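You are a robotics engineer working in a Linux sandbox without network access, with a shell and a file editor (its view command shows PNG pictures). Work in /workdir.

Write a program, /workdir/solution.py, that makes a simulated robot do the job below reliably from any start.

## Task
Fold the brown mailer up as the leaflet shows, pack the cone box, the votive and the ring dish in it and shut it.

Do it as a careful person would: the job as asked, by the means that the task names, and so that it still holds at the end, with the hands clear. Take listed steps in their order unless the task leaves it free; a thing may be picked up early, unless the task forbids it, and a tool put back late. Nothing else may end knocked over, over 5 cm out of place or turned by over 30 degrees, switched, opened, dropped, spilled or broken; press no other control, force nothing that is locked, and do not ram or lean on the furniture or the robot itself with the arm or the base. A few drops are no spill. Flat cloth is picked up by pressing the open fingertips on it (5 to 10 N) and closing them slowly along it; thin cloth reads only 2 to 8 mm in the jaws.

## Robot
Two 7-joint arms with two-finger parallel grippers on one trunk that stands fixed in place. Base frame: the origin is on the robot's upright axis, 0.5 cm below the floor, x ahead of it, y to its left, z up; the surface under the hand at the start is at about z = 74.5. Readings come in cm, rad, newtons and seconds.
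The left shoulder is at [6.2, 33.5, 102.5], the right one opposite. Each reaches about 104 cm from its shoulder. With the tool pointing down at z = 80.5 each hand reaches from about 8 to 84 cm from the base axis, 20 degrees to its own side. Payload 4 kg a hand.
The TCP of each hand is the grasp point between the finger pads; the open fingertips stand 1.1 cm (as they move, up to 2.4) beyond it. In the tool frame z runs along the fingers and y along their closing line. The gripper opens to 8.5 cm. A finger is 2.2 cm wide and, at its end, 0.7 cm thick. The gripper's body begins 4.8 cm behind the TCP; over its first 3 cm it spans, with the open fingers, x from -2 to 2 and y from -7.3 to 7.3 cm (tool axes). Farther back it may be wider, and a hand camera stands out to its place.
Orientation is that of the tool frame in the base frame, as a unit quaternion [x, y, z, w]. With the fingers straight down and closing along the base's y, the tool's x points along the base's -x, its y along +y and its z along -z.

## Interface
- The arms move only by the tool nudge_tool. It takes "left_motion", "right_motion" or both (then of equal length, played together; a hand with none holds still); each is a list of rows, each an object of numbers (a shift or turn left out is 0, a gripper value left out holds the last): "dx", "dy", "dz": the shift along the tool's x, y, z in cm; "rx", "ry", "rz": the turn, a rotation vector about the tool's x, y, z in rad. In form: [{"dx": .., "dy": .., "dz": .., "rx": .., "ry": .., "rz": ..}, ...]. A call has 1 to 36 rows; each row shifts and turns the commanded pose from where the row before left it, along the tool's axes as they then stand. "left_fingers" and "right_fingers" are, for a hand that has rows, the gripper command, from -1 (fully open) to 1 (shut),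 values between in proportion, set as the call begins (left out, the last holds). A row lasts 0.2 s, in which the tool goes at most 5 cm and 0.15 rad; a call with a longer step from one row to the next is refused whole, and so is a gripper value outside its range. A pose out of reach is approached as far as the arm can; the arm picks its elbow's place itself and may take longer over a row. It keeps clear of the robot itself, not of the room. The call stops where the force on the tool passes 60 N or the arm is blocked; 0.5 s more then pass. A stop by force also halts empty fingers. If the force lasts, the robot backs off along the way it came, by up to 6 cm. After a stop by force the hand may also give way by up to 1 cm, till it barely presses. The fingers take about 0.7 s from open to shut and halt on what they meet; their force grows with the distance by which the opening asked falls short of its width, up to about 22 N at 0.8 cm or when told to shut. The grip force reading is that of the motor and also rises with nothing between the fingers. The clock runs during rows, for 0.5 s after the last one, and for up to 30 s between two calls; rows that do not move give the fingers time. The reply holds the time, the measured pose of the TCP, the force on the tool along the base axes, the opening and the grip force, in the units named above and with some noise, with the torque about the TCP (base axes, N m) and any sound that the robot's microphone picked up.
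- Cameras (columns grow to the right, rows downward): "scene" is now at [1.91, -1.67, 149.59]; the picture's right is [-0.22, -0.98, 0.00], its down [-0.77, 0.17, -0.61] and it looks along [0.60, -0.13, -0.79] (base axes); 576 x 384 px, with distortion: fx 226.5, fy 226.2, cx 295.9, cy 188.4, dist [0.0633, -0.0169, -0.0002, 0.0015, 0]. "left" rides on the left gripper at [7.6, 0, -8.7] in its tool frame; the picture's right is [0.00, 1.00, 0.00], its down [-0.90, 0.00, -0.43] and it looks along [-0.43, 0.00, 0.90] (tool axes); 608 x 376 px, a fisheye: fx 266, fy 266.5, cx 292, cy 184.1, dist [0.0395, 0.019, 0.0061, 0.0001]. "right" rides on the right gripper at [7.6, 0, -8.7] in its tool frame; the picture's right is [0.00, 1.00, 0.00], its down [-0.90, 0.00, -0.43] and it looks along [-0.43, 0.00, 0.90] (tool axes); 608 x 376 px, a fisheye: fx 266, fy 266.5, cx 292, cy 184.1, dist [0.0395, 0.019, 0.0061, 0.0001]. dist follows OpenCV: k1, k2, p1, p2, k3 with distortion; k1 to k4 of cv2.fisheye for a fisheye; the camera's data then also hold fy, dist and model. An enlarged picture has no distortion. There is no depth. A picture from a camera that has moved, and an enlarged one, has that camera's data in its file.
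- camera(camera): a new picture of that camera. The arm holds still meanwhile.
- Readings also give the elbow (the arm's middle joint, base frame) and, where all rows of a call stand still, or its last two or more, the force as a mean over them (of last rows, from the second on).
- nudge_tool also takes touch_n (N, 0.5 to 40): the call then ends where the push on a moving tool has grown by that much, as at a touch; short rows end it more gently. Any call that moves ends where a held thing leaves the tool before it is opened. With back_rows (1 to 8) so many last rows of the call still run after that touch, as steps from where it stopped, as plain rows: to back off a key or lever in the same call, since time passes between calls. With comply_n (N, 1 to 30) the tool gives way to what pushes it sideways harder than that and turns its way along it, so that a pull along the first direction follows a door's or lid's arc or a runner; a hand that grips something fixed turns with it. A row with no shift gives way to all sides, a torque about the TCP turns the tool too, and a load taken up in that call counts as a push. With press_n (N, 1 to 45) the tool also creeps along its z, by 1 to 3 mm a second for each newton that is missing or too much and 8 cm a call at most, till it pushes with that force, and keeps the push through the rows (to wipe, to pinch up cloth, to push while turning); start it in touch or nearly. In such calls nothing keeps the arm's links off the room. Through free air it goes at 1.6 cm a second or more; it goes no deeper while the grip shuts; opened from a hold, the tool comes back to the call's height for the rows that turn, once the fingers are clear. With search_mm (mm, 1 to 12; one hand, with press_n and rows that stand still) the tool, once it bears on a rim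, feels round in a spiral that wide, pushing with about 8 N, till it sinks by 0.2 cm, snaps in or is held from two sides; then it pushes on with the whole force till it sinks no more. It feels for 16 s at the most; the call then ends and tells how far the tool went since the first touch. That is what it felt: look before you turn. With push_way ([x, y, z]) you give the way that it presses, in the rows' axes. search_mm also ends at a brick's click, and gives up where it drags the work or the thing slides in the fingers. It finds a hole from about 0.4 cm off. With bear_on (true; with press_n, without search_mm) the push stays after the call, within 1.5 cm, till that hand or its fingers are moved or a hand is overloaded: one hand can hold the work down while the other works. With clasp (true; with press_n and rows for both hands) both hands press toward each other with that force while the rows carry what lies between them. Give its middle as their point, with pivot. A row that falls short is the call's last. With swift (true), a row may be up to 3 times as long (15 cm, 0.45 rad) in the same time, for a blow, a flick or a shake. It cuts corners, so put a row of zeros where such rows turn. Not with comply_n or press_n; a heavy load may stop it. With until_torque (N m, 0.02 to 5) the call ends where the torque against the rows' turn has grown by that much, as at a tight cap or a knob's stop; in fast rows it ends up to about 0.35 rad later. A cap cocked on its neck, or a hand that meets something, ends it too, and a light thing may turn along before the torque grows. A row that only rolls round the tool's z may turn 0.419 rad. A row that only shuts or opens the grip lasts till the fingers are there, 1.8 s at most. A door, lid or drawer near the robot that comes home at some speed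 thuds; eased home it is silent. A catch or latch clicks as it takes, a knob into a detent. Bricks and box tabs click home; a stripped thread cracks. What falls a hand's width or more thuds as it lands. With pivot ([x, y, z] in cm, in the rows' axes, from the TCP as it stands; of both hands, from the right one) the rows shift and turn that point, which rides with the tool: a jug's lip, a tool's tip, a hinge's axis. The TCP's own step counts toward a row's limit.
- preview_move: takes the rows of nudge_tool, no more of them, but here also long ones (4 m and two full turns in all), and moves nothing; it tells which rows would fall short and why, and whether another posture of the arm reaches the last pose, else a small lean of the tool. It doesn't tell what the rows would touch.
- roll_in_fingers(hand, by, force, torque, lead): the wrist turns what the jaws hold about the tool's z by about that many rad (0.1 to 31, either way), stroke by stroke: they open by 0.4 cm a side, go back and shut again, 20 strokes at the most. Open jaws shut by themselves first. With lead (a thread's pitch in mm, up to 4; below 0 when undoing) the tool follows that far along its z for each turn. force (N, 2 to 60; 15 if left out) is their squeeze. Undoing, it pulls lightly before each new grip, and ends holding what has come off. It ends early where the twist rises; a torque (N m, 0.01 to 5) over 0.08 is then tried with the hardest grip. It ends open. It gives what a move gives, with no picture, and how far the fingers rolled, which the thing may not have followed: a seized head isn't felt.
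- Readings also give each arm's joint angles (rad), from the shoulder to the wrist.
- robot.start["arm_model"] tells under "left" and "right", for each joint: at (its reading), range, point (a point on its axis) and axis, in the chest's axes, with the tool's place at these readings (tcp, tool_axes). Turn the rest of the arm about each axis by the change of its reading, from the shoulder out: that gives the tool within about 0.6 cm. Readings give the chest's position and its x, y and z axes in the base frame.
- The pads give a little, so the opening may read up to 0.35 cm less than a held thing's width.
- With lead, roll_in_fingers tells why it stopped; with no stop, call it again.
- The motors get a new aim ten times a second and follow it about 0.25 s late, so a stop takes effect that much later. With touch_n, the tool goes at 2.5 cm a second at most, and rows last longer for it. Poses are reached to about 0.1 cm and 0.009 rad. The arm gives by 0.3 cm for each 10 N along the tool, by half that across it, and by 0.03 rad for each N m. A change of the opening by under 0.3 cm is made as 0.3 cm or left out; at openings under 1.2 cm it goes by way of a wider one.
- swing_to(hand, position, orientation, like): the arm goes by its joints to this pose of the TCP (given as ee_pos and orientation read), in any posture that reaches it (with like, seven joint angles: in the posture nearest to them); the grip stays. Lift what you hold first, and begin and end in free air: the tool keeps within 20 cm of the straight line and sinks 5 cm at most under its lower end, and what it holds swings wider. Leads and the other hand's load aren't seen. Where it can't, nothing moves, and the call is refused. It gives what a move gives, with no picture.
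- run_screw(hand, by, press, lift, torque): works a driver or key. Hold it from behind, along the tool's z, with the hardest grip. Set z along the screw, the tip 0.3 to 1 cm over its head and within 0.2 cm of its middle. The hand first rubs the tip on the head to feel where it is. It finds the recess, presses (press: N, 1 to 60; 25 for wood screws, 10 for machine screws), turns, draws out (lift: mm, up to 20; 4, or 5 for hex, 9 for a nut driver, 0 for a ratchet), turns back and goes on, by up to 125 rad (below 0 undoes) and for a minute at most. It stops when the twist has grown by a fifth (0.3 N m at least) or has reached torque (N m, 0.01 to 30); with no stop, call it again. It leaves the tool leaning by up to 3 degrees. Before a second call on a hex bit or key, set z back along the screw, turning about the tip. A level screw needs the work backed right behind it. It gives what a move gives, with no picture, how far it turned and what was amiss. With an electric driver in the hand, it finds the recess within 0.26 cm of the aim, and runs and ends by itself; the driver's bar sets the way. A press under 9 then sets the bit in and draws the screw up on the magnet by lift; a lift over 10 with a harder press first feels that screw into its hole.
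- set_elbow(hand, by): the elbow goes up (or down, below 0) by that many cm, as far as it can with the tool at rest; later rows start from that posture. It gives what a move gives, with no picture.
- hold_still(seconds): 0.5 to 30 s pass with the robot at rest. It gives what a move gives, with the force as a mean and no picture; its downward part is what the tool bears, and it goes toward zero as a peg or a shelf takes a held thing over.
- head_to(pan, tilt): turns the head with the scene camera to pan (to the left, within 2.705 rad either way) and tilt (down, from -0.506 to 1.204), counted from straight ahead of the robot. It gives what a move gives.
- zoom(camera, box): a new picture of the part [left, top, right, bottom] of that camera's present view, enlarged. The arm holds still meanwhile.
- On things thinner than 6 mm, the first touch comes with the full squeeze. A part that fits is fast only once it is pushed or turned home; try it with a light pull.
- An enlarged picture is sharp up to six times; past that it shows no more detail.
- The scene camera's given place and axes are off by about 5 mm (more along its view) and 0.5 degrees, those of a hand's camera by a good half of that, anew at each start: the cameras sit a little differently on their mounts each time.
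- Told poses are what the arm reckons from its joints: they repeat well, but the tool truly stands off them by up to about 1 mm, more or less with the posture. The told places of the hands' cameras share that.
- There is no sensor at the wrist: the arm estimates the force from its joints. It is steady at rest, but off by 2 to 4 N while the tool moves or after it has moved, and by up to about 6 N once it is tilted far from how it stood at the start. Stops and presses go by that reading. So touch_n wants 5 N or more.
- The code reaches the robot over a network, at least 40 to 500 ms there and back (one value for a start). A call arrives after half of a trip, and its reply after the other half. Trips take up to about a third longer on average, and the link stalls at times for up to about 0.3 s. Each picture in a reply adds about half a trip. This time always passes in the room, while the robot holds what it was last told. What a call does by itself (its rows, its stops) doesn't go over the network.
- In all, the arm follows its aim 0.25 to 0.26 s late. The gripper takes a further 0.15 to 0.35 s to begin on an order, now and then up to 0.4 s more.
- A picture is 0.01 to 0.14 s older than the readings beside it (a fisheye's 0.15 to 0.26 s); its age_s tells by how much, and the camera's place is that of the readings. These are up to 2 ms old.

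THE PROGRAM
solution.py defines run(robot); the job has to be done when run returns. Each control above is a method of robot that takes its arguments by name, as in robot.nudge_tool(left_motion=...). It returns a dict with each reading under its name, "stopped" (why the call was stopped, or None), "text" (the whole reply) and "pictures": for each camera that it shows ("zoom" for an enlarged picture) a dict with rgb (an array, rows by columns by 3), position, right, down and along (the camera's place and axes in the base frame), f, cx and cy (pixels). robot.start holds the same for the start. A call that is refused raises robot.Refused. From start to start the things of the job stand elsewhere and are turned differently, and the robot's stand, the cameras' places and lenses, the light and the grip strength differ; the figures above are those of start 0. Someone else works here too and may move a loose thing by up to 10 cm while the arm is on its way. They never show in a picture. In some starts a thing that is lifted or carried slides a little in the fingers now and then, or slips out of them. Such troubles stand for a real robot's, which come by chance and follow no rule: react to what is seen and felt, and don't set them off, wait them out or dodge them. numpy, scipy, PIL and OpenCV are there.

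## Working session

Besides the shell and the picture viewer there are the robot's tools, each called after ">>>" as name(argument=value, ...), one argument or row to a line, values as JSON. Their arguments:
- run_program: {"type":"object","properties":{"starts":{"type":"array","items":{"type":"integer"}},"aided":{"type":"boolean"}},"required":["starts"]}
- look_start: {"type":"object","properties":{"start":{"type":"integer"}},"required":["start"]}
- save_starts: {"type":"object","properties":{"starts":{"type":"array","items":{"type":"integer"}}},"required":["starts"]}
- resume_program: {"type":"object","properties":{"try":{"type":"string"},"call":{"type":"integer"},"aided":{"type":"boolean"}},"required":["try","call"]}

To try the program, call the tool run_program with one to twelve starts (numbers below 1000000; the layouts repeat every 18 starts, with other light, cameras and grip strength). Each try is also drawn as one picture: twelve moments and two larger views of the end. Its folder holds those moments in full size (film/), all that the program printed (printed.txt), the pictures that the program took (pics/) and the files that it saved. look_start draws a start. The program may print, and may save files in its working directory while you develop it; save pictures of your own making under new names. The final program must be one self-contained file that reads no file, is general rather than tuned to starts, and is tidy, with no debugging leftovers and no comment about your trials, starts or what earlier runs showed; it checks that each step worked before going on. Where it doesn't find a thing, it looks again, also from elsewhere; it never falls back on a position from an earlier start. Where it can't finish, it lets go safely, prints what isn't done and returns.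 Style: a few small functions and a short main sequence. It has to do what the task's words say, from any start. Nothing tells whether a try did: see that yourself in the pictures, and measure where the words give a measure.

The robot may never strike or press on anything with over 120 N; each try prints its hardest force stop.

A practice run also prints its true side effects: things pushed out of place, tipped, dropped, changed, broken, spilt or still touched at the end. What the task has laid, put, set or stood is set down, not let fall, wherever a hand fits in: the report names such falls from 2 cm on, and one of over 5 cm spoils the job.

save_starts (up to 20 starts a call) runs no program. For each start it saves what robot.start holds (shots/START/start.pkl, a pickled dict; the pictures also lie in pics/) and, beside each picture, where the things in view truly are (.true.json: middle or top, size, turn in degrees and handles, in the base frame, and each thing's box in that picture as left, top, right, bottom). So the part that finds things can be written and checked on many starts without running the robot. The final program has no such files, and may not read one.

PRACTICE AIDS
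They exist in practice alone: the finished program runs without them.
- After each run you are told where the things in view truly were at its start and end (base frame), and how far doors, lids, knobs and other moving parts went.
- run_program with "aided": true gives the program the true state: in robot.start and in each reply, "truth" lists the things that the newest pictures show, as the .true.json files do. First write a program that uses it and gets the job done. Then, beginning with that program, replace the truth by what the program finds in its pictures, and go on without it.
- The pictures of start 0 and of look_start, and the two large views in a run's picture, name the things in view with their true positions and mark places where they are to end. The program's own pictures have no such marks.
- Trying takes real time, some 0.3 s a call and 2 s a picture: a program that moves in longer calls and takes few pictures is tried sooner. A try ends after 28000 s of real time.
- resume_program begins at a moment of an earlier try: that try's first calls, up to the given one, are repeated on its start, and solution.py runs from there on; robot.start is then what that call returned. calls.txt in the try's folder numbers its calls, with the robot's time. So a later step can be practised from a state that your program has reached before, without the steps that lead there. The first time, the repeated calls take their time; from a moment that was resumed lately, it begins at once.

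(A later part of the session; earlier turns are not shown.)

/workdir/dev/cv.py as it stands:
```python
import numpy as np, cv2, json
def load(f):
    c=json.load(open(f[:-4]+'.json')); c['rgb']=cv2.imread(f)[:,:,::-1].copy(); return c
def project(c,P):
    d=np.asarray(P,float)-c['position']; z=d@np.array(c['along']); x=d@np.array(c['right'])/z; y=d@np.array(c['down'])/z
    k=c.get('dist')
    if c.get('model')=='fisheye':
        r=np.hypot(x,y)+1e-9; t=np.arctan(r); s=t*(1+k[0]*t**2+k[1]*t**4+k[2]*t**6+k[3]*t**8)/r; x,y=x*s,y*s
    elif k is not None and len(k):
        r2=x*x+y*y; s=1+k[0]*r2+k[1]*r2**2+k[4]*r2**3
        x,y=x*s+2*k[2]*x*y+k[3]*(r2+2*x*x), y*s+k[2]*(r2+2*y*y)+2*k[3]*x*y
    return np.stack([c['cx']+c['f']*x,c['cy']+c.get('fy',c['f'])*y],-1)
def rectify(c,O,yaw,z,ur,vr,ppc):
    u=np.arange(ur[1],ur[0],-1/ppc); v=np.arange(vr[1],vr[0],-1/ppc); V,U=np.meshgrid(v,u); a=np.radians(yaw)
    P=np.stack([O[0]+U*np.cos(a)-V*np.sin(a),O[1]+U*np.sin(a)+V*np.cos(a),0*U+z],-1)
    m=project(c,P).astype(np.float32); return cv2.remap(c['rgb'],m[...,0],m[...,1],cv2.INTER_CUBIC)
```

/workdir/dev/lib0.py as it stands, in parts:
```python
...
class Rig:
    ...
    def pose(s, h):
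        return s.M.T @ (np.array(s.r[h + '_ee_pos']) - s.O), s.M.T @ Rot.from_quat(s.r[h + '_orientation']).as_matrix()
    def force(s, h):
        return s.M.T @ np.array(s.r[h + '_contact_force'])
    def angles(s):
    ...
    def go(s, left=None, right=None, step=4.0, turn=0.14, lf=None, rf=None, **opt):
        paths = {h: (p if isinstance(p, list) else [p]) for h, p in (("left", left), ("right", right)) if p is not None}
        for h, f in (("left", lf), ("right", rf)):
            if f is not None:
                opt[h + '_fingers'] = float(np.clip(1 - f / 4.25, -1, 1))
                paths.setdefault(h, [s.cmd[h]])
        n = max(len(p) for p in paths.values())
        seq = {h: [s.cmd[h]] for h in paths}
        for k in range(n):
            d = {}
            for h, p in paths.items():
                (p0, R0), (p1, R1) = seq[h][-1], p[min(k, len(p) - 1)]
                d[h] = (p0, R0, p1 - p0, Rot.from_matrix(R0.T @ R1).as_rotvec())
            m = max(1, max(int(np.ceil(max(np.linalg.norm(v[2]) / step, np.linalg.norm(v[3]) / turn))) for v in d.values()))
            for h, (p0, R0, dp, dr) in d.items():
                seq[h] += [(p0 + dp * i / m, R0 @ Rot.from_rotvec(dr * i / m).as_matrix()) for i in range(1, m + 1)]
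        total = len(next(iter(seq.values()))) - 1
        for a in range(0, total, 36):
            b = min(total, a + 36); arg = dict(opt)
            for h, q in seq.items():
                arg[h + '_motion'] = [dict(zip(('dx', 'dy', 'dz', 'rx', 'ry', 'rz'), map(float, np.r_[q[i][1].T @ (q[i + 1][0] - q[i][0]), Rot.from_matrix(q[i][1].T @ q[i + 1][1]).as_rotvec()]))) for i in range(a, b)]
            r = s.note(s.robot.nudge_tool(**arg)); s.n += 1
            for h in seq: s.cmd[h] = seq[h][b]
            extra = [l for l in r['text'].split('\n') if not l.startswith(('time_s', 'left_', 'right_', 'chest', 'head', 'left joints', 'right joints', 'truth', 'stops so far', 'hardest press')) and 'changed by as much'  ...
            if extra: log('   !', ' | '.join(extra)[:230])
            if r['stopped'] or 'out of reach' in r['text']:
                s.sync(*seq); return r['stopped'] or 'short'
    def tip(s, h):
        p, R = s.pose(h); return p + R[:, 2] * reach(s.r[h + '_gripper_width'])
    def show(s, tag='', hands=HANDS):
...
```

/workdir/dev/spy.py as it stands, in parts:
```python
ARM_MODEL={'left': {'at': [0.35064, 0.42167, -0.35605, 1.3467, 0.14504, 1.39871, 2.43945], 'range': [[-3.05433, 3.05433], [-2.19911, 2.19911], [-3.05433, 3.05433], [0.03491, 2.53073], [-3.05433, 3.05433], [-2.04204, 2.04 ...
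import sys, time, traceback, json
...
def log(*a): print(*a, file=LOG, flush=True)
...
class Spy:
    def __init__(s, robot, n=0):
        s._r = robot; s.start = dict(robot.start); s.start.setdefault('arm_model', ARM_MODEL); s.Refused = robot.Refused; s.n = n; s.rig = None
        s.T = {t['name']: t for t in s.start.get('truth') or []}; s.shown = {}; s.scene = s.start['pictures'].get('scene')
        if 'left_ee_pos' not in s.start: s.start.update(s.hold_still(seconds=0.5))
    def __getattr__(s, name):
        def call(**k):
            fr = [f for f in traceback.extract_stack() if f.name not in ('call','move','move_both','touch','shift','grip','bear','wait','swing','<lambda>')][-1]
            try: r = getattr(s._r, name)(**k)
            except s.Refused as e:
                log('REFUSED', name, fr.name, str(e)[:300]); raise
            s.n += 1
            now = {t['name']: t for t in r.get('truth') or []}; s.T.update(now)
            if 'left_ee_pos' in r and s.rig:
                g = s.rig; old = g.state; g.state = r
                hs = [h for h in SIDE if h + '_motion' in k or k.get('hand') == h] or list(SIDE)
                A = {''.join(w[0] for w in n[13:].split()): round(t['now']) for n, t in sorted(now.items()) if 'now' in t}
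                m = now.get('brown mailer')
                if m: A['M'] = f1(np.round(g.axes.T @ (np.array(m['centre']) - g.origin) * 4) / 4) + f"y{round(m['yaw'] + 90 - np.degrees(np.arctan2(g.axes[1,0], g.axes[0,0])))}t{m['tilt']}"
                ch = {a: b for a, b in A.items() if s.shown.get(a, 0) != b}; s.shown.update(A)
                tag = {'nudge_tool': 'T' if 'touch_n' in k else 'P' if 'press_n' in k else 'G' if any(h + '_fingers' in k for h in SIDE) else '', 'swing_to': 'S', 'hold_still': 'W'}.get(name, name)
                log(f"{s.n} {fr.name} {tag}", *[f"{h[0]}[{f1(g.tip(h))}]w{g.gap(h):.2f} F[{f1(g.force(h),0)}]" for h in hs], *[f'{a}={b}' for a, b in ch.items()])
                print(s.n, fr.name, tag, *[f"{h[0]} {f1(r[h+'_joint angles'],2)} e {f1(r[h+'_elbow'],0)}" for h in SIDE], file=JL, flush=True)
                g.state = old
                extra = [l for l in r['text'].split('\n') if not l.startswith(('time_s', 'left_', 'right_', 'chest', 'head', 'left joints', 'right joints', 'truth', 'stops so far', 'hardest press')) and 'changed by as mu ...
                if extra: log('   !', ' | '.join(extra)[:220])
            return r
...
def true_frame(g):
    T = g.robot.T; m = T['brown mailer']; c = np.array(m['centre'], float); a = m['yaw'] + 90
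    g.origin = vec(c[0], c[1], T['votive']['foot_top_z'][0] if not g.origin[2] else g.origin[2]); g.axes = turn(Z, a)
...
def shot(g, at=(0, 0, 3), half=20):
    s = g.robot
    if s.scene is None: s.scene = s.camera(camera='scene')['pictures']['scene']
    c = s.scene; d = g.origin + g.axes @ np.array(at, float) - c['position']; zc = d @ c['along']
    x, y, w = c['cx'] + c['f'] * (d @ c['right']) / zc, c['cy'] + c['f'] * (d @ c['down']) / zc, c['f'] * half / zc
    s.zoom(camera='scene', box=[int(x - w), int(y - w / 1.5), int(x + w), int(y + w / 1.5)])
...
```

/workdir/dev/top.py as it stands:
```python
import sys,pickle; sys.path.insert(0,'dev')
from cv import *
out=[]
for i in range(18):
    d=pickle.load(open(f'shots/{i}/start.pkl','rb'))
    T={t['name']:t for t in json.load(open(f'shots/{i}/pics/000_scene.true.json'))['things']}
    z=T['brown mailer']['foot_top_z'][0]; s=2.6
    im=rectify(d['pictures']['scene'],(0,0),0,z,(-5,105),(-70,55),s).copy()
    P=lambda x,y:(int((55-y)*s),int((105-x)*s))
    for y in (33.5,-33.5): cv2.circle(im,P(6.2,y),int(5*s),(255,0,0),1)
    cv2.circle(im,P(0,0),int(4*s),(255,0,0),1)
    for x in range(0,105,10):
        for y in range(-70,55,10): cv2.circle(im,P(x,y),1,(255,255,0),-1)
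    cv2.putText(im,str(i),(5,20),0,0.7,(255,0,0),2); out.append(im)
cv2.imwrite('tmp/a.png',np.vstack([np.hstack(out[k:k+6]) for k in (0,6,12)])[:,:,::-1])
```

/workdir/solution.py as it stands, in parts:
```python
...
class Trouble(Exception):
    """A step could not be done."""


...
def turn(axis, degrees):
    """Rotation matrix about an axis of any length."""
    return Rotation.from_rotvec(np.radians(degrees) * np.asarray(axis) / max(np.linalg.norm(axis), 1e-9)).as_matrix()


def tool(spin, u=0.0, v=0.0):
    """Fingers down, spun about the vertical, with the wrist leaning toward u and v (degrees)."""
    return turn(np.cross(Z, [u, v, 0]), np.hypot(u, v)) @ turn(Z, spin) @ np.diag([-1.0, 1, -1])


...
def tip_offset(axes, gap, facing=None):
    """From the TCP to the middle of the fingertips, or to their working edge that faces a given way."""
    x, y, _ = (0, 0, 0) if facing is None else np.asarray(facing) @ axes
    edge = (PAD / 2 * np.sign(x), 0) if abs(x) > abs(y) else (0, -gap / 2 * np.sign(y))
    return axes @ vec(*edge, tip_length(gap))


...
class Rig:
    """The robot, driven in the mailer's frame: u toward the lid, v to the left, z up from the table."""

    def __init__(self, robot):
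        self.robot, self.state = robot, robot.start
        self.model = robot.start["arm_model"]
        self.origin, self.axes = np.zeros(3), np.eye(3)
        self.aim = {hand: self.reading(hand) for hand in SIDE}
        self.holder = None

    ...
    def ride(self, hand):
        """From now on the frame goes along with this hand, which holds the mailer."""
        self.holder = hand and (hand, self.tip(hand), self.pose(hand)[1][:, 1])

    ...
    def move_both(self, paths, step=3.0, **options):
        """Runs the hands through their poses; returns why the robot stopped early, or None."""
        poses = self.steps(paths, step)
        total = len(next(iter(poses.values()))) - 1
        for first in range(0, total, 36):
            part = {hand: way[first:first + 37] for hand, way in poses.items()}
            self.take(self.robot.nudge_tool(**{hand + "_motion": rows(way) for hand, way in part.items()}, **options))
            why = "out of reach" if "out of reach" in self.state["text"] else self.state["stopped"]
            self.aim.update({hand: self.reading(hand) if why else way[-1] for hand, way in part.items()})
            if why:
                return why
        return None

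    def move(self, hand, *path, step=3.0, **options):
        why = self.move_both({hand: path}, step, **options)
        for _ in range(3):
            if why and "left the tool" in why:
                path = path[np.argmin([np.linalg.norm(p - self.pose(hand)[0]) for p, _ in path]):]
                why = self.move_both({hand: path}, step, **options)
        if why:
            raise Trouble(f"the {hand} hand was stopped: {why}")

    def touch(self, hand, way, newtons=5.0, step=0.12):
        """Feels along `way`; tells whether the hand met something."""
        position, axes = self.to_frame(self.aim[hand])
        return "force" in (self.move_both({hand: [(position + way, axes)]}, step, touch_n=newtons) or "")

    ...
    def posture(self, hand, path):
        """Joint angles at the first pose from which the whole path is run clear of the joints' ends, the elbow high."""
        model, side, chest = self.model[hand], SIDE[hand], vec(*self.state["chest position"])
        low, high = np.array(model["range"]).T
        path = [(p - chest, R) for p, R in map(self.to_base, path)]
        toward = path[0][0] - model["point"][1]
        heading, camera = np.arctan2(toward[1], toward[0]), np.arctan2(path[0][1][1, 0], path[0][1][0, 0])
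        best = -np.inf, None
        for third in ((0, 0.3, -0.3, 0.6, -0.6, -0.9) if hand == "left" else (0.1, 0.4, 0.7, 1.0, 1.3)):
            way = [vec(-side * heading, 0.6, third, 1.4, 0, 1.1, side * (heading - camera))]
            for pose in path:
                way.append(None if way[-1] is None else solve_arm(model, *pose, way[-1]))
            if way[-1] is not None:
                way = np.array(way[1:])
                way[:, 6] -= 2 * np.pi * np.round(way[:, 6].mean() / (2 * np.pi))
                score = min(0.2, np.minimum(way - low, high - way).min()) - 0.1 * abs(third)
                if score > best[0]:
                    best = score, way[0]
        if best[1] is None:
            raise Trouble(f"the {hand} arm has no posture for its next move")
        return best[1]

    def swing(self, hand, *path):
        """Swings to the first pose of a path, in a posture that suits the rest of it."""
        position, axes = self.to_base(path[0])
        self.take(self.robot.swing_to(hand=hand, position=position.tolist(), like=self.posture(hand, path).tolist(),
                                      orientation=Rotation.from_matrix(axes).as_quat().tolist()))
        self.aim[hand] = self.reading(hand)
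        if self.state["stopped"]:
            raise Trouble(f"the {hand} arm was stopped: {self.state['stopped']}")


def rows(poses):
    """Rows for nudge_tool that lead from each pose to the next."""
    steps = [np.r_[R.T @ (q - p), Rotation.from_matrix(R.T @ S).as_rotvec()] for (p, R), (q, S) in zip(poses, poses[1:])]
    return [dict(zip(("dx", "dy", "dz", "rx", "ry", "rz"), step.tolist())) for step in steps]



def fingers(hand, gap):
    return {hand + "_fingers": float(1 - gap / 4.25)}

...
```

```bash
cd /workdir; cat > dev/core.py <<'E'
import cv2
import numpy as np
from scipy import ndimage
from scipy.optimize import least_squares
from scipy.spatial.distance import cdist
from scipy.spatial.transform import Rotation

X, Y, Z = np.eye(3)
SIDE = {"left": 1, "right": -1}
OTHER = {"left": "right", "right": "left"}


class Trouble(Exception):
    """A step could not be done."""


# ---------------------------------------------------------------- poses

def vec(*parts):
    return np.array(parts, float)


def turn(axis, degrees):
    """Rotation matrix about an axis of any length."""
    return Rotation.from_rotvec(np.radians(degrees) * np.asarray(axis) / max(np.linalg.norm(axis), 1e-9)).as_matrix()


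def heading(way):
    return np.degrees(np.arctan2(way[1], way[0]))


def tool(spin, u=0.0, v=0.0):
    """Fingers down, spun about the vertical, with the wrist leaning toward u and v (degrees)."""
    return turn(np.cross(Z, [u, v, 0]), np.hypot(u, v)) @ turn(Z, spin) @ np.diag([-1.0, 1, -1])


def tip_offset(axes, gap, facing=None):
    """From the TCP to the middle of the fingertips, or to their working edge that faces a given way."""
    x, y, _ = (0, 0, 0) if facing is None else np.asarray(facing) @ axes
    edge = (1.1 * np.sign(x), 0) if abs(x) > abs(y) else (0, -gap / 2 * np.sign(y))
    return axes @ vec(*edge, np.sqrt(5.75 ** 2 - (gap / 2 - 0.57) ** 2) - 3.31)


def tips_at(point, axes, gap=0.0, facing=None):
    return np.asarray(point, float) - tip_offset(axes, gap, facing), axes


def shifted(pose, way):
    return pose[0] + way, pose[1]


def in_steps(paths, step):
    """Cuts paths of equally many poses alike into steps that fit a row."""
    out = [[path[0]] for path in paths]
    for goals in list(zip(*paths))[1:]:
        legs = [(p, R, q - p, Rotation.from_matrix(R.T @ S).as_rotvec()) for (*_, (p, R)), (q, S) in zip(out, goals)]
        count = 1 + int(max(max(np.linalg.norm(d) / step, np.linalg.norm(r) / 0.12) for _, _, d, r in legs))
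        for way, (p, R, d, r) in zip(out, legs):
            way += [(p + k * d, R @ Rotation.from_rotvec(k * r).as_matrix()) for k in np.arange(1, count + 1) / count]
    return out


def rows(poses):
    """Rows for nudge_tool that lead from each pose to the next."""
    steps = [np.r_[R.T @ (q - p), Rotation.from_matrix(R.T @ S).as_rotvec()] for (p, R), (q, S) in zip(poses, poses[1:])]
    return [dict(zip(("dx", "dy", "dz", "rx", "ry", "rz"), step.tolist())) for step in steps]


# ---------------------------------------------------------------- arms

class Arm:
    """Kinematics of one arm in the base frame, for many postures at once."""

    HAND = np.array([(0, 0, -22, 4), (0, 0, -13, 4.2), (5, 2.5, -15, 2.8), (5, -2.5, -15, 2.8), (8, 0, -10, 2.2),
                     (-4, 0, -10, 2.3), (0, 4.8, -6, 2.3), (0, -4.8, -6, 2.3), (0, 0, 0, 2.4)])
    RADII = np.r_[[5.5] * 4, [5] * 4, HAND[:, 3]]

    def __init__(self, model, chest):
        self.model, self.chest = {key: np.array(value) for key, value in model.items()}, chest

    def shape(self, joints):
        """Points and axes of the joints, and the tool's position and axes."""
        R, t, points, axes = np.tile(np.eye(3), (len(joints), 1, 1)), self.chest, [], []
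        for point, axis, angle in zip(self.model["point"], self.model["axis"], (joints - self.model["at"]).T):
            points.append(R @ point + t)
            axes.append(R @ axis)
            R = R @ Rotation.from_rotvec(np.outer(angle, axis)).as_matrix()
            t = points[-1] - R @ point
        return np.stack(points, 1), np.stack(axes, 1), R @ self.model["tcp"] + t, R @ self.model["tool_axes"].T

    def solve(self, pose, joints, rounds):
        """Moves postures to a pose by the least joint motion, as the robot does; also gives what they miss it by."""
        for _ in range(rounds):
            points, axes, tcp, R = self.shape(joints)
            miss = np.hstack([(pose[0] - tcp) / 30, Rotation.from_matrix(pose[1] @ R.swapaxes(1, 2)).as_rotvec()])
            J = np.concatenate([np.cross(axes, tcp[:, None] - points) / 30, axes], 2)
            step = (J @ np.linalg.solve(J.swapaxes(1, 2) @ J + 1e-4 * np.eye(6), miss[..., None]))[..., 0]
            joints = joints + step / np.maximum(1, np.abs(step).max(1, keepdims=True) / 0.4)
        return joints, np.linalg.norm(miss, axis=1)

    def balls(self, joints):
        """Middles of balls that cover the arm and the hand."""
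        points, _, tcp, R = self.shape(joints)
        limbs = [points[:, a] + k * (points[:, a + 2] - points[:, a]) for a in (1, 3) for k in (0.25, 0.5, 0.75, 1)]
        return np.concatenate([np.stack(limbs, 1), tcp[:, None] + self.HAND[:, :3] @ R.swapaxes(1, 2)], 1)

    def play(self, joints):
        """How far the joints are from their ends."""
        return np.minimum(joints - self.model["range"][:, 0], self.model["range"][:, 1] - joints).min(1)


class Rig:
    """The robot, driven in the mailer's frame: u toward the lid, v to the left, z up from the table."""

    def __init__(self, robot):
        self.robot, self.state = robot, robot.start
        self.arms = {hand: Arm(robot.start["arm_model"][hand], vec(*robot.start["chest position"])) for hand in SIDE}
        self.origin, self.axes = np.zeros(3), np.eye(3)
        self.aim = {hand: self.reading(hand) for hand in SIDE}
        self.holder = None
        self.wall = Y, -100.0
        self.travel = 11.0

    def reading(self, hand):
        return vec(*self.state[hand + "_ee_pos"]), Rotation.from_quat(self.state[hand + "_orientation"]).as_matrix()

    def joints(self, hand):
        return np.array([self.state[hand + "_joint angles"]])

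    def to_base(self, pose):
        return self.origin + self.axes @ pose[0], self.axes @ pose[1]

    def to_frame(self, pose):
        return self.axes.T @ (pose[0] - self.origin), self.axes.T @ pose[1]

    def pose(self, hand):
        return self.to_frame(self.reading(hand))

    def gap(self, hand):
        return self.state[hand + "_gripper_width"]

    def tip(self, hand, facing=None):
        position, axes = self.pose(hand)
        return position + tip_offset(axes, self.gap(hand), facing)

    def force(self, hand):
        return self.axes.T @ self.state[hand + "_contact_force"]

    def ride(self, hand):
        """From now on the frame goes along with this hand, which holds the mailer."""
        self.holder = hand and (hand, self.tip(hand), self.pose(hand)[1][:, 1])

    def take(self, reply):
        self.state = reply
        if self.holder:
            hand, tip, across = self.holder
            self.axes = self.axes @ turn(Z, np.degrees(np.arcsin(np.cross(across, self.pose(hand)[1][:, 1])[2])))
            self.origin[:2] += (self.axes @ (self.tip(hand) - tip))[:2]

    def move_both(self, paths, step=3.0, **options):
        """Runs the hands through their poses; returns why the robot stopped early, or None."""
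        ways = in_steps([[self.aim[hand], *map(self.to_base, path)] for hand, path in paths.items()], step)
        for first in range(0, len(ways[0]) - 1, 36):
            part = {hand: way[first:first + 37] for hand, way in zip(paths, ways)}
            self.take(self.robot.nudge_tool(**{hand + "_motion": rows(way) for hand, way in part.items()}, **options))
            why = "out of reach" if "out of reach" in self.state["text"] else self.state["stopped"]
            self.aim.update({hand: self.reading(hand) if why else way[-1] for hand, way in part.items()})
            if why:
                return why
        return None

    def move(self, hand, *path, step=3.0, **options):
        """Runs one hand through its poses, going on where mere card has brushed past the fingers."""
        why = self.move_both({hand: path}, step, **options)
        for _ in range(5):
            if why and "left the tool" in why:
                path = path[np.argmin([np.linalg.norm(p - self.pose(hand)[0]) for p, _ in path]):]
                why = self.move_both({hand: path}, step, **options)
        if why:
            raise Trouble(f"the {hand} hand was stopped: {why}")

    def touch(self, hand, way, newtons=5.0, step=0.12):
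        """Feels along `way`; tells whether the hand met something."""
        return "force" in (self.move_both({hand: [shifted(self.to_frame(self.aim[hand]), way)]}, step, touch_n=newtons) or "")

    def shift(self, hand, way, **options):
        self.move(hand, shifted(self.to_frame(self.aim[hand]), way), **options)

    def rise(self, hand, height=None):
        """Draws the hand straight up until its fingertips are at the travelling height."""
        self.shift(hand, max(0.0, (height or self.travel) - self.tip(hand)[2]) * Z)
        self.aim[hand] = self.reading(hand)

    def grip(self, hand, gap):
        self.take(self.robot.nudge_tool(**{hand + "_motion": [{"dz": 0.0}], hand + "_fingers": float(1 - gap / 4.25)}))

    def bear(self, hand, newtons):
        """Presses down and keeps doing so; the frame then goes along with this hand."""
        down = self.aim[hand][1].T @ -Z
        self.take(self.robot.nudge_tool(**{hand + "_motion": [{"dz": 0.0}] * 4}, press_n=newtons, bear_on=True, push_way=down.tolist()))
        self.aim[hand] = self.reading(hand)[0] - 0.04 * newtons * Z, self.aim[hand][1]
        self.ride(hand)

    def wait(self, seconds):
        self.take(self.robot.hold_still(seconds=seconds))

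    def room(self, hand, joints):
        """How far postures keep from the wall, the robot's trunk, the other arm and the joints' ends (cm)."""
        arm, other = self.arms[hand], OTHER[hand]
        balls, others = arm.balls(joints), self.arms[other].balls(self.joints(other))[0]
        x, y, z = balls.transpose(2, 0, 1)
        gaps = [balls @ self.wall[0] - self.wall[1], np.hypot(x + 2, y) - 8, np.maximum(x - 14, z - 90),
                (cdist(balls.reshape(-1, 3), others) - Arm.RADII).min(1).reshape(x.shape) - 1]
        return np.minimum((np.min(gaps, 0) - Arm.RADII).min(1), 25 * arm.play(joints))

    def posture(self, hand, path):
        """The posture at the first pose that leaves most room on the swing there and along the path, and that room."""
        arm, now = self.arms[hand], self.joints(hand)
        poses = in_steps([[self.to_base(pose) for pose in path]], 4.0)[0]
        aim = -SIDE[hand] * np.radians(heading(poses[0][0] - arm.model["point"][1]))
        seeds = vec(aim, 0.6, 0, 1.5, 0, 0.8, 0) + np.random.default_rng(0).uniform(-1, 1, (150, 7)) * (1.2, 0.6, 1.5, 0.5, 2, 1, 3)
        first, miss = arm.solve(poses[0], np.vstack([now, seeds]), 25)
        joints = first = (first[miss < 0.01] + np.pi) % (2 * np.pi) - np.pi
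        if not len(first):
            return None, -np.inf
        room = np.full(len(first), 7.0)
        for pose in poses:
            joints, miss = arm.solve(pose, joints, 2)
            room = np.minimum(room, np.where(miss < 0.04, self.room(hand, joints), -20))
        ends = np.array([self.reading(hand)[0], poses[0][0]])
        slack = max(0, 3 - self.room(hand, now)[0])
        for k in np.linspace(0.05, 0.95, 15):
            joints = now + k * (first - now)
            tcp = arm.shape(joints)[2]
            astray = cdist(tcp, np.linspace(*ends, 20)).min(1)
            room = np.min([room, self.room(hand, joints) + slack, 4 * (tcp[:, 2] - ends[:, 2].min() + 2.5), 17 - astray], 0)
        best = np.argmax(room - 0.7 * np.abs(first[:, 2]) - 0.2 * np.abs(first - now).max(1))
        return first[best], room[best]

    def above(self, pose):
        return shifted(pose, max(0.0, self.travel - pose[0][2] - tip_offset(pose[1], 0)[2]) * Z)

    def reach(self, hand, gap, *path):
        """Brings the hand over the work to the first pose of a path, in a posture that suits the rest of it."""
        self.rise(hand)
        self.grip(hand, gap)
        joints, room = self.posture(hand, [self.above(path[0]), *path, self.above(path[-1])])
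        log('   room %.1f' % room, joints)
        if room < 0:
            raise Trouble(f"the {hand} arm has no room for its next move")
        position, axes = self.to_base(self.above(path[0]))
        self.take(self.robot.swing_to(hand=hand, position=position.tolist(), like=joints.tolist(),
                                      orientation=Rotation.from_matrix(axes).as_quat().tolist()))
        self.aim[hand] = self.reading(hand)
        if self.state["stopped"]:
            raise Trouble(f"the {hand} arm was stopped: {self.state['stopped']}")
        self.move(hand, path[0])
E
cat > dev/fold.py <<'E'


# ---------------------------------------------------------------- folding

CREASE_TIME = 5.0
HINGE_Z, WALL_U, WALL_V, EAR_V, HEIGHT, EAR = 0.15, 6.15, 9.58, 9.25, 6.11, 5.55


def outward(hand, **lean):
    """Fingers closing along u, the camera on the hand's own side."""
    return tool(180 + 90 * SIDE[hand], **lean)


def hold_down(rig, hand):
    """Pins the flat blank to the table with both fingertips."""
    rig.reach(hand, 8, tips_at((7.5, 1.5 * SIDE[hand], 1.4), outward(hand, v=20 * SIDE[hand]), 8))
    if not rig.touch(hand, -1.5 * Z):
        raise Trouble("the blank was not felt")
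    rig.bear(hand, 40)


def hold_wall(rig, hand, u, v, axes, top=(0, 0, 0)):
    """Holds the mailer by an upright panel, whose top may stand off its foot, and presses it on the table."""
    way = [tips_at(point, axes, 0.3) for point in (vec(u, v, 5) + top, (u, v, 2.8), (u, v, 1.3))]
    rig.reach(hand, 3.5, *way)
    rig.move(hand, way[1])
    rig.grip(hand, 1.3)
    rig.move(hand, way[2])
    rig.touch(hand, -1.5 * Z)
    rig.grip(hand, 0)
    rig.bear(hand, 30)


def let_go(rig, hand, gap=None):
    if rig.holder and rig.holder[0] == hand:
        rig.ride(None)
    rig.move(hand, rig.pose(hand))
    if gap:
        rig.grip(hand, gap)
    rig.rise(hand)


def on_flap(hinge, out, degrees, radius):
    """A point on the back of a flap that is raised by this angle."""
    a = np.radians(degrees)
    return hinge + radius * (np.cos(a) * out + np.sin(a) * Z) + HINGE_Z * (np.sin(a) * out - np.cos(a) * Z)


def pry(rig, hand, hinge, out, length, axes, newtons, then):
    """Lifts a flat flap by its edge with the side of the shut fingers, so that it stays partly up."""
    def finger(degrees, off, up=0.0):
        return tips_at(on_flap(hinge, out, degrees, length) + off * out + up * Z, axes, 0, -out)

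    rig.reach(hand, 0, finger(0, 0.9, 0.7), *then[::4])
    idle = rig.force(hand)
    rig.touch(hand, -1.3 * Z)
    table, bite = rig.tip(hand)[2], 0.15
    rig.move(hand, finger(0, 0.7, table + 0.06), finger(0, -bite, table + 0.06), step=0.15)
    length = (rig.tip(hand, -out) - hinge) @ out
    rig.move(hand, finger(0, 0.15, table + 0.06), finger(0, 0.1, table - 0.12), finger(0, -bite, table - 0.08), step=0.1)
    for _ in range(8):
        missing = newtons - (rig.force(hand) - idle) @ out
        log('  edge %.2f z %.2f bite %.2f missing %.1f' % ((rig.tip(hand, -out) - hinge) @ out - length, rig.tip(hand)[2] - table, bite, missing))
        if missing < 1.5:
            break
        bite += min(0.5, missing / 20)
        rig.move(hand, finger(0, -bite, table - 0.05), step=0.1)
    rig.move(hand, *[finger(a, -bite - 0.35 * min(1, a / 15), table) for a in 52 * np.linspace(0.1, 1, 20) ** 2])
    rig.wait(1.5)
    rig.move(hand, finger(42, 1.3), finger(20, 1.2))


def behind(hinge, out, length, axes, degrees):
    """The shut fingers pushing on the back of a flap that is raised by this angle."""
    if degrees < 90:
        point = on_flap(hinge, out, degrees, length - 0.25) - np.interp(degrees, [50, 90], [1.5, 1.0]) * Z
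    else:
        point = on_flap(hinge, out, degrees, length - 1.2)
    return tips_at(point, axes, 0, -out)


def crease(rig, hand, way, out):
    """Follows a flap round, holds it there till the crease has set, and lets it back."""
    rig.move(hand, shifted(way[0], 1.4 * out), *way)
    rig.wait(CREASE_TIME)
    back = way[:len(way) // 3:-2]
    rig.move(hand, *back, shifted(back[-1], 1.5 * out))
    rig.rise(hand)


def fold_front_wall(rig, hand):
    side, axes = SIDE[hand], tool(180)
    way = [behind(vec(-WALL_U, 6.5 * side, HINGE_Z), -X, HEIGHT, axes, a) for a in range(20, 143, 4)]
    pry(rig, hand, vec(-WALL_U, 2.1 * side, HINGE_Z), -X, HEIGHT, axes, 18, way)
    crease(rig, hand, way, -X)


def fold_front_ear(rig, hand):
    """Sweeps an ear of the standing front wall round into the box, creases it and sets the wall up again."""
    side = SIDE[hand]

    def finger(degrees):
        a = np.radians(degrees)
        axes = tool(180, -15 * np.cos(a), 15 * side * max(0, np.sin(a)))
        return tips_at((-6.5 + 4.7 * np.sin(a), side * (EAR_V + 4.7 * np.cos(a)), 2), axes)

    way = [finger(a) for a in range(-60, 136, 5)]
    rig.reach(hand, 0, *way[::3])
    rig.move(hand, *way)
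    rig.wait(CREASE_TIME)
    rig.move(hand, *way[:20:-2])
    rig.rise(hand)
    rig.move(hand, *[tips_at((u, 6 * side, z), tool(180), 0, X) for u, z in ((-9.5, 10), (-9.5, 5), (-6.3, 5))])
    rig.shift(hand, -2.5 * X, step=0.15)


def fold_back_ear(rig, hand):
    out, axes = SIDE[hand] * Y, outward(hand)
    hinge = vec(8.8, 0, HINGE_Z) + EAR_V * out
    way = [behind(hinge, out, EAR, axes, a) for a in range(20, 157, 4)]
    pry(rig, hand, hinge, out, EAR, axes, 6, way)
    crease(rig, hand, way, out)


def crease_side(rig, hand):
    """Pries a side's inner wall off the table and creases the outer wall, which then stands half up."""
    out, axes = SIDE[hand] * Y, tool(270)
    hinge = vec(-0.5, 0, HINGE_Z) + WALL_V * out
    way = [behind(hinge, out, np.interp(a, [70, 100], [12.57, 11.7]), axes, a) for a in range(10, 103, 4)]
    pry(rig, hand, hinge + 6.3 * out, out, 6.27, axes, 10, way)
    crease(rig, hand, way, out)


def raise_back_wall(rig, hand):
    """Takes the back wall by the corner of its ear and stands it up."""
    def grasp(degrees):
        point = vec(WALL_U, SIDE[hand] * EAR_V, HINGE_Z) + turn(Y, -degrees) @ vec(3.8, 0, 5.0)
        axes = tool(0, u=15 - degrees / 4.5)
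        return tips_at(point + 0.6 * axes[:, 2], axes)

    way = [grasp(a) for a in range(0, 89, 2)]
    rig.reach(hand, 3, *way[::11])
    rig.grip(hand, 0)
    rig.move(hand, *way)
    rig.touch(hand, vec(-0.8, 0, -1.2), 8)
    rig.shift(hand, vec(0.4, 0, 0.5))
    rig.travel = 27


def roll_side(rig, hand):
    """Stands a side's outer wall up, rolls its inner wall over the ears and presses its tabs home with the palm."""
    side = SIDE[hand]

    def finger(u, v, z, gap, lean):
        return tips_at((u, side * v, z), tool(0, u=-lean), gap, side * Y)

    over = [finger(0, v, z, 5.8, 15) for v, z in ((19, 8.4), (11, 8.0), (8, 7.8), (6.2, 7.4), (5.7, 6.5), (5.7, 5.5))]
    closing = (0, 5.4, 5.2, 4.8, 15), (0, 5.4, 3.6, 4.1, 15), (1, 6.4, 2.6, 3.2, 20), (3.5, 7.4, 2.2, 2.2, 36), (3.5, 8.2, 1.8, 1.4, 36)
    pinch = finger(3.5, 8.55, 1.5, 1.4, 36)
    rig.reach(hand, 5.8, *over, finger(*closing[1]), pinch)
    rig.move(hand, *over, step=0.7)
    for u, v, z, gap, lean in closing:
        rig.move(hand, finger(u, v, z, gap, lean), step=0.7)
        rig.grip(hand, gap)
    rig.move(hand, pinch, step=0.3)
    rig.grip(hand, 0.65)
    heard = ""
    for _ in range(14):
        rig.shift(hand, -0.3 * Z, step=0.2)
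        heard += rig.state["text"]
        if rig.force(hand)[2] > (42 if "click" in heard else 50):
            break
    if "click" not in heard:
        raise Trouble(f"the {hand} side's tabs did not click home")
    rig.grip(hand, 0)
    rig.wait(3)
    rig.bear(hand, 30)


LID_HINGE, LID = vec(6.2, 0, 6.26), 11.9
FLAP_HINGE = vec(6.45, 0, 18.15)


def fold_flap(rig, hand):
    """Turns the tuck flap over by its side edge, then squeezes it against the lid."""
    def grasp(degrees, v=5.9):
        R = turn(Y, -degrees)
        return tips_at(FLAP_HINGE + R @ vec(0, v, 3.8), R @ tool(270, v=80))

    rig.reach(hand, 4, grasp(0, 12), grasp(0), grasp(60), grasp(120), grasp(70, 12))
    rig.move(hand, grasp(0))
    rig.grip(hand, 0)
    for b in (0, 40, 80): rig.move(hand, *[grasp(a) for a in range(b + 5, b + 41, 5)])
    rig.wait(3)
    rig.move(hand, *[grasp(a) for a in range(110, 69, -10)])
    rig.grip(hand, 3)
    rig.move(hand, grasp(70, 12))

    def finger(ahead, up, gap):
        return tips_at(FLAP_HINGE + (-ahead, 3, up), outward(hand), gap, X)

    rig.reach(hand, 6, finger(4.2, 3, 6), finger(0, -4, 0))
    for ahead, up, gap in ((4.2, -2.2, 6), (3.8, -2.6, 4.5), (3, -3.6, 4.5), (2.2, -3.8, 3), (1.2, -4.1, 1.6), (0.3, -4.2, 0)):
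        rig.move(hand, finger(ahead, up, gap), step=0.7)
        rig.grip(hand, gap)
    rig.wait(CREASE_TIME)
    rig.move(hand, finger(3.5, -4, 6), finger(4.2, -2, 6), finger(4.2, 2, 6), step=0.5, **{hand + "_fingers": -0.4})


def fold_wing(rig, hand):
    side = SIDE[hand]

    def finger(degrees):
        a = np.radians(degrees)
        out, back = vec(-np.sin(a), side * np.cos(a), 0), vec(np.cos(a), side * np.sin(a), 0)
        axes = tool(0, np.interp(degrees, [0, 90, 140], [8, -15, -35]), side * np.interp(degrees, [0, 90, 160], [15, 25, 10]))
        return tips_at(vec(6.3, 8.5 * side, 9.6) + 3.4 * out + 1.2 * back, axes)

    rig.reach(hand, 0, shifted(finger(-30), 5 * side * Y), *[finger(a) for a in range(-30, 171, 40)], finger(50))
    for b in range(-30, 170, 40): rig.move(hand, *[finger(a) for a in range(b, b + 41, 5)])
    rig.wait(CREASE_TIME)
    rig.move(hand, *[finger(a) for a in range(160, 49, -10)])
    rig.rise(hand)
E
cat > dev/t2.py <<'E'
def trial(g):
    g.wait(0.5); true_frame(g); g.travel=27; g.wall=(Y,-48)
    g.move('left',tips_at((-2,16,24),tool(0,u=-10)))
    hold_wall(g,'right',-WALL_U,-4,outward('right',v=-22))
    fold_flap(g,'left')
    shot(g,(0,0,10))
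    fold_wing(g,'left')
    shot(g,(0,0,10))
E
sed -i "s/'wait','swing','<lambda>'/'wait','swing','rise','reach','<lambda>'/" dev/spy.py
dev/b t2 221; python3 dev/top.py
```

```text
(no output)
```

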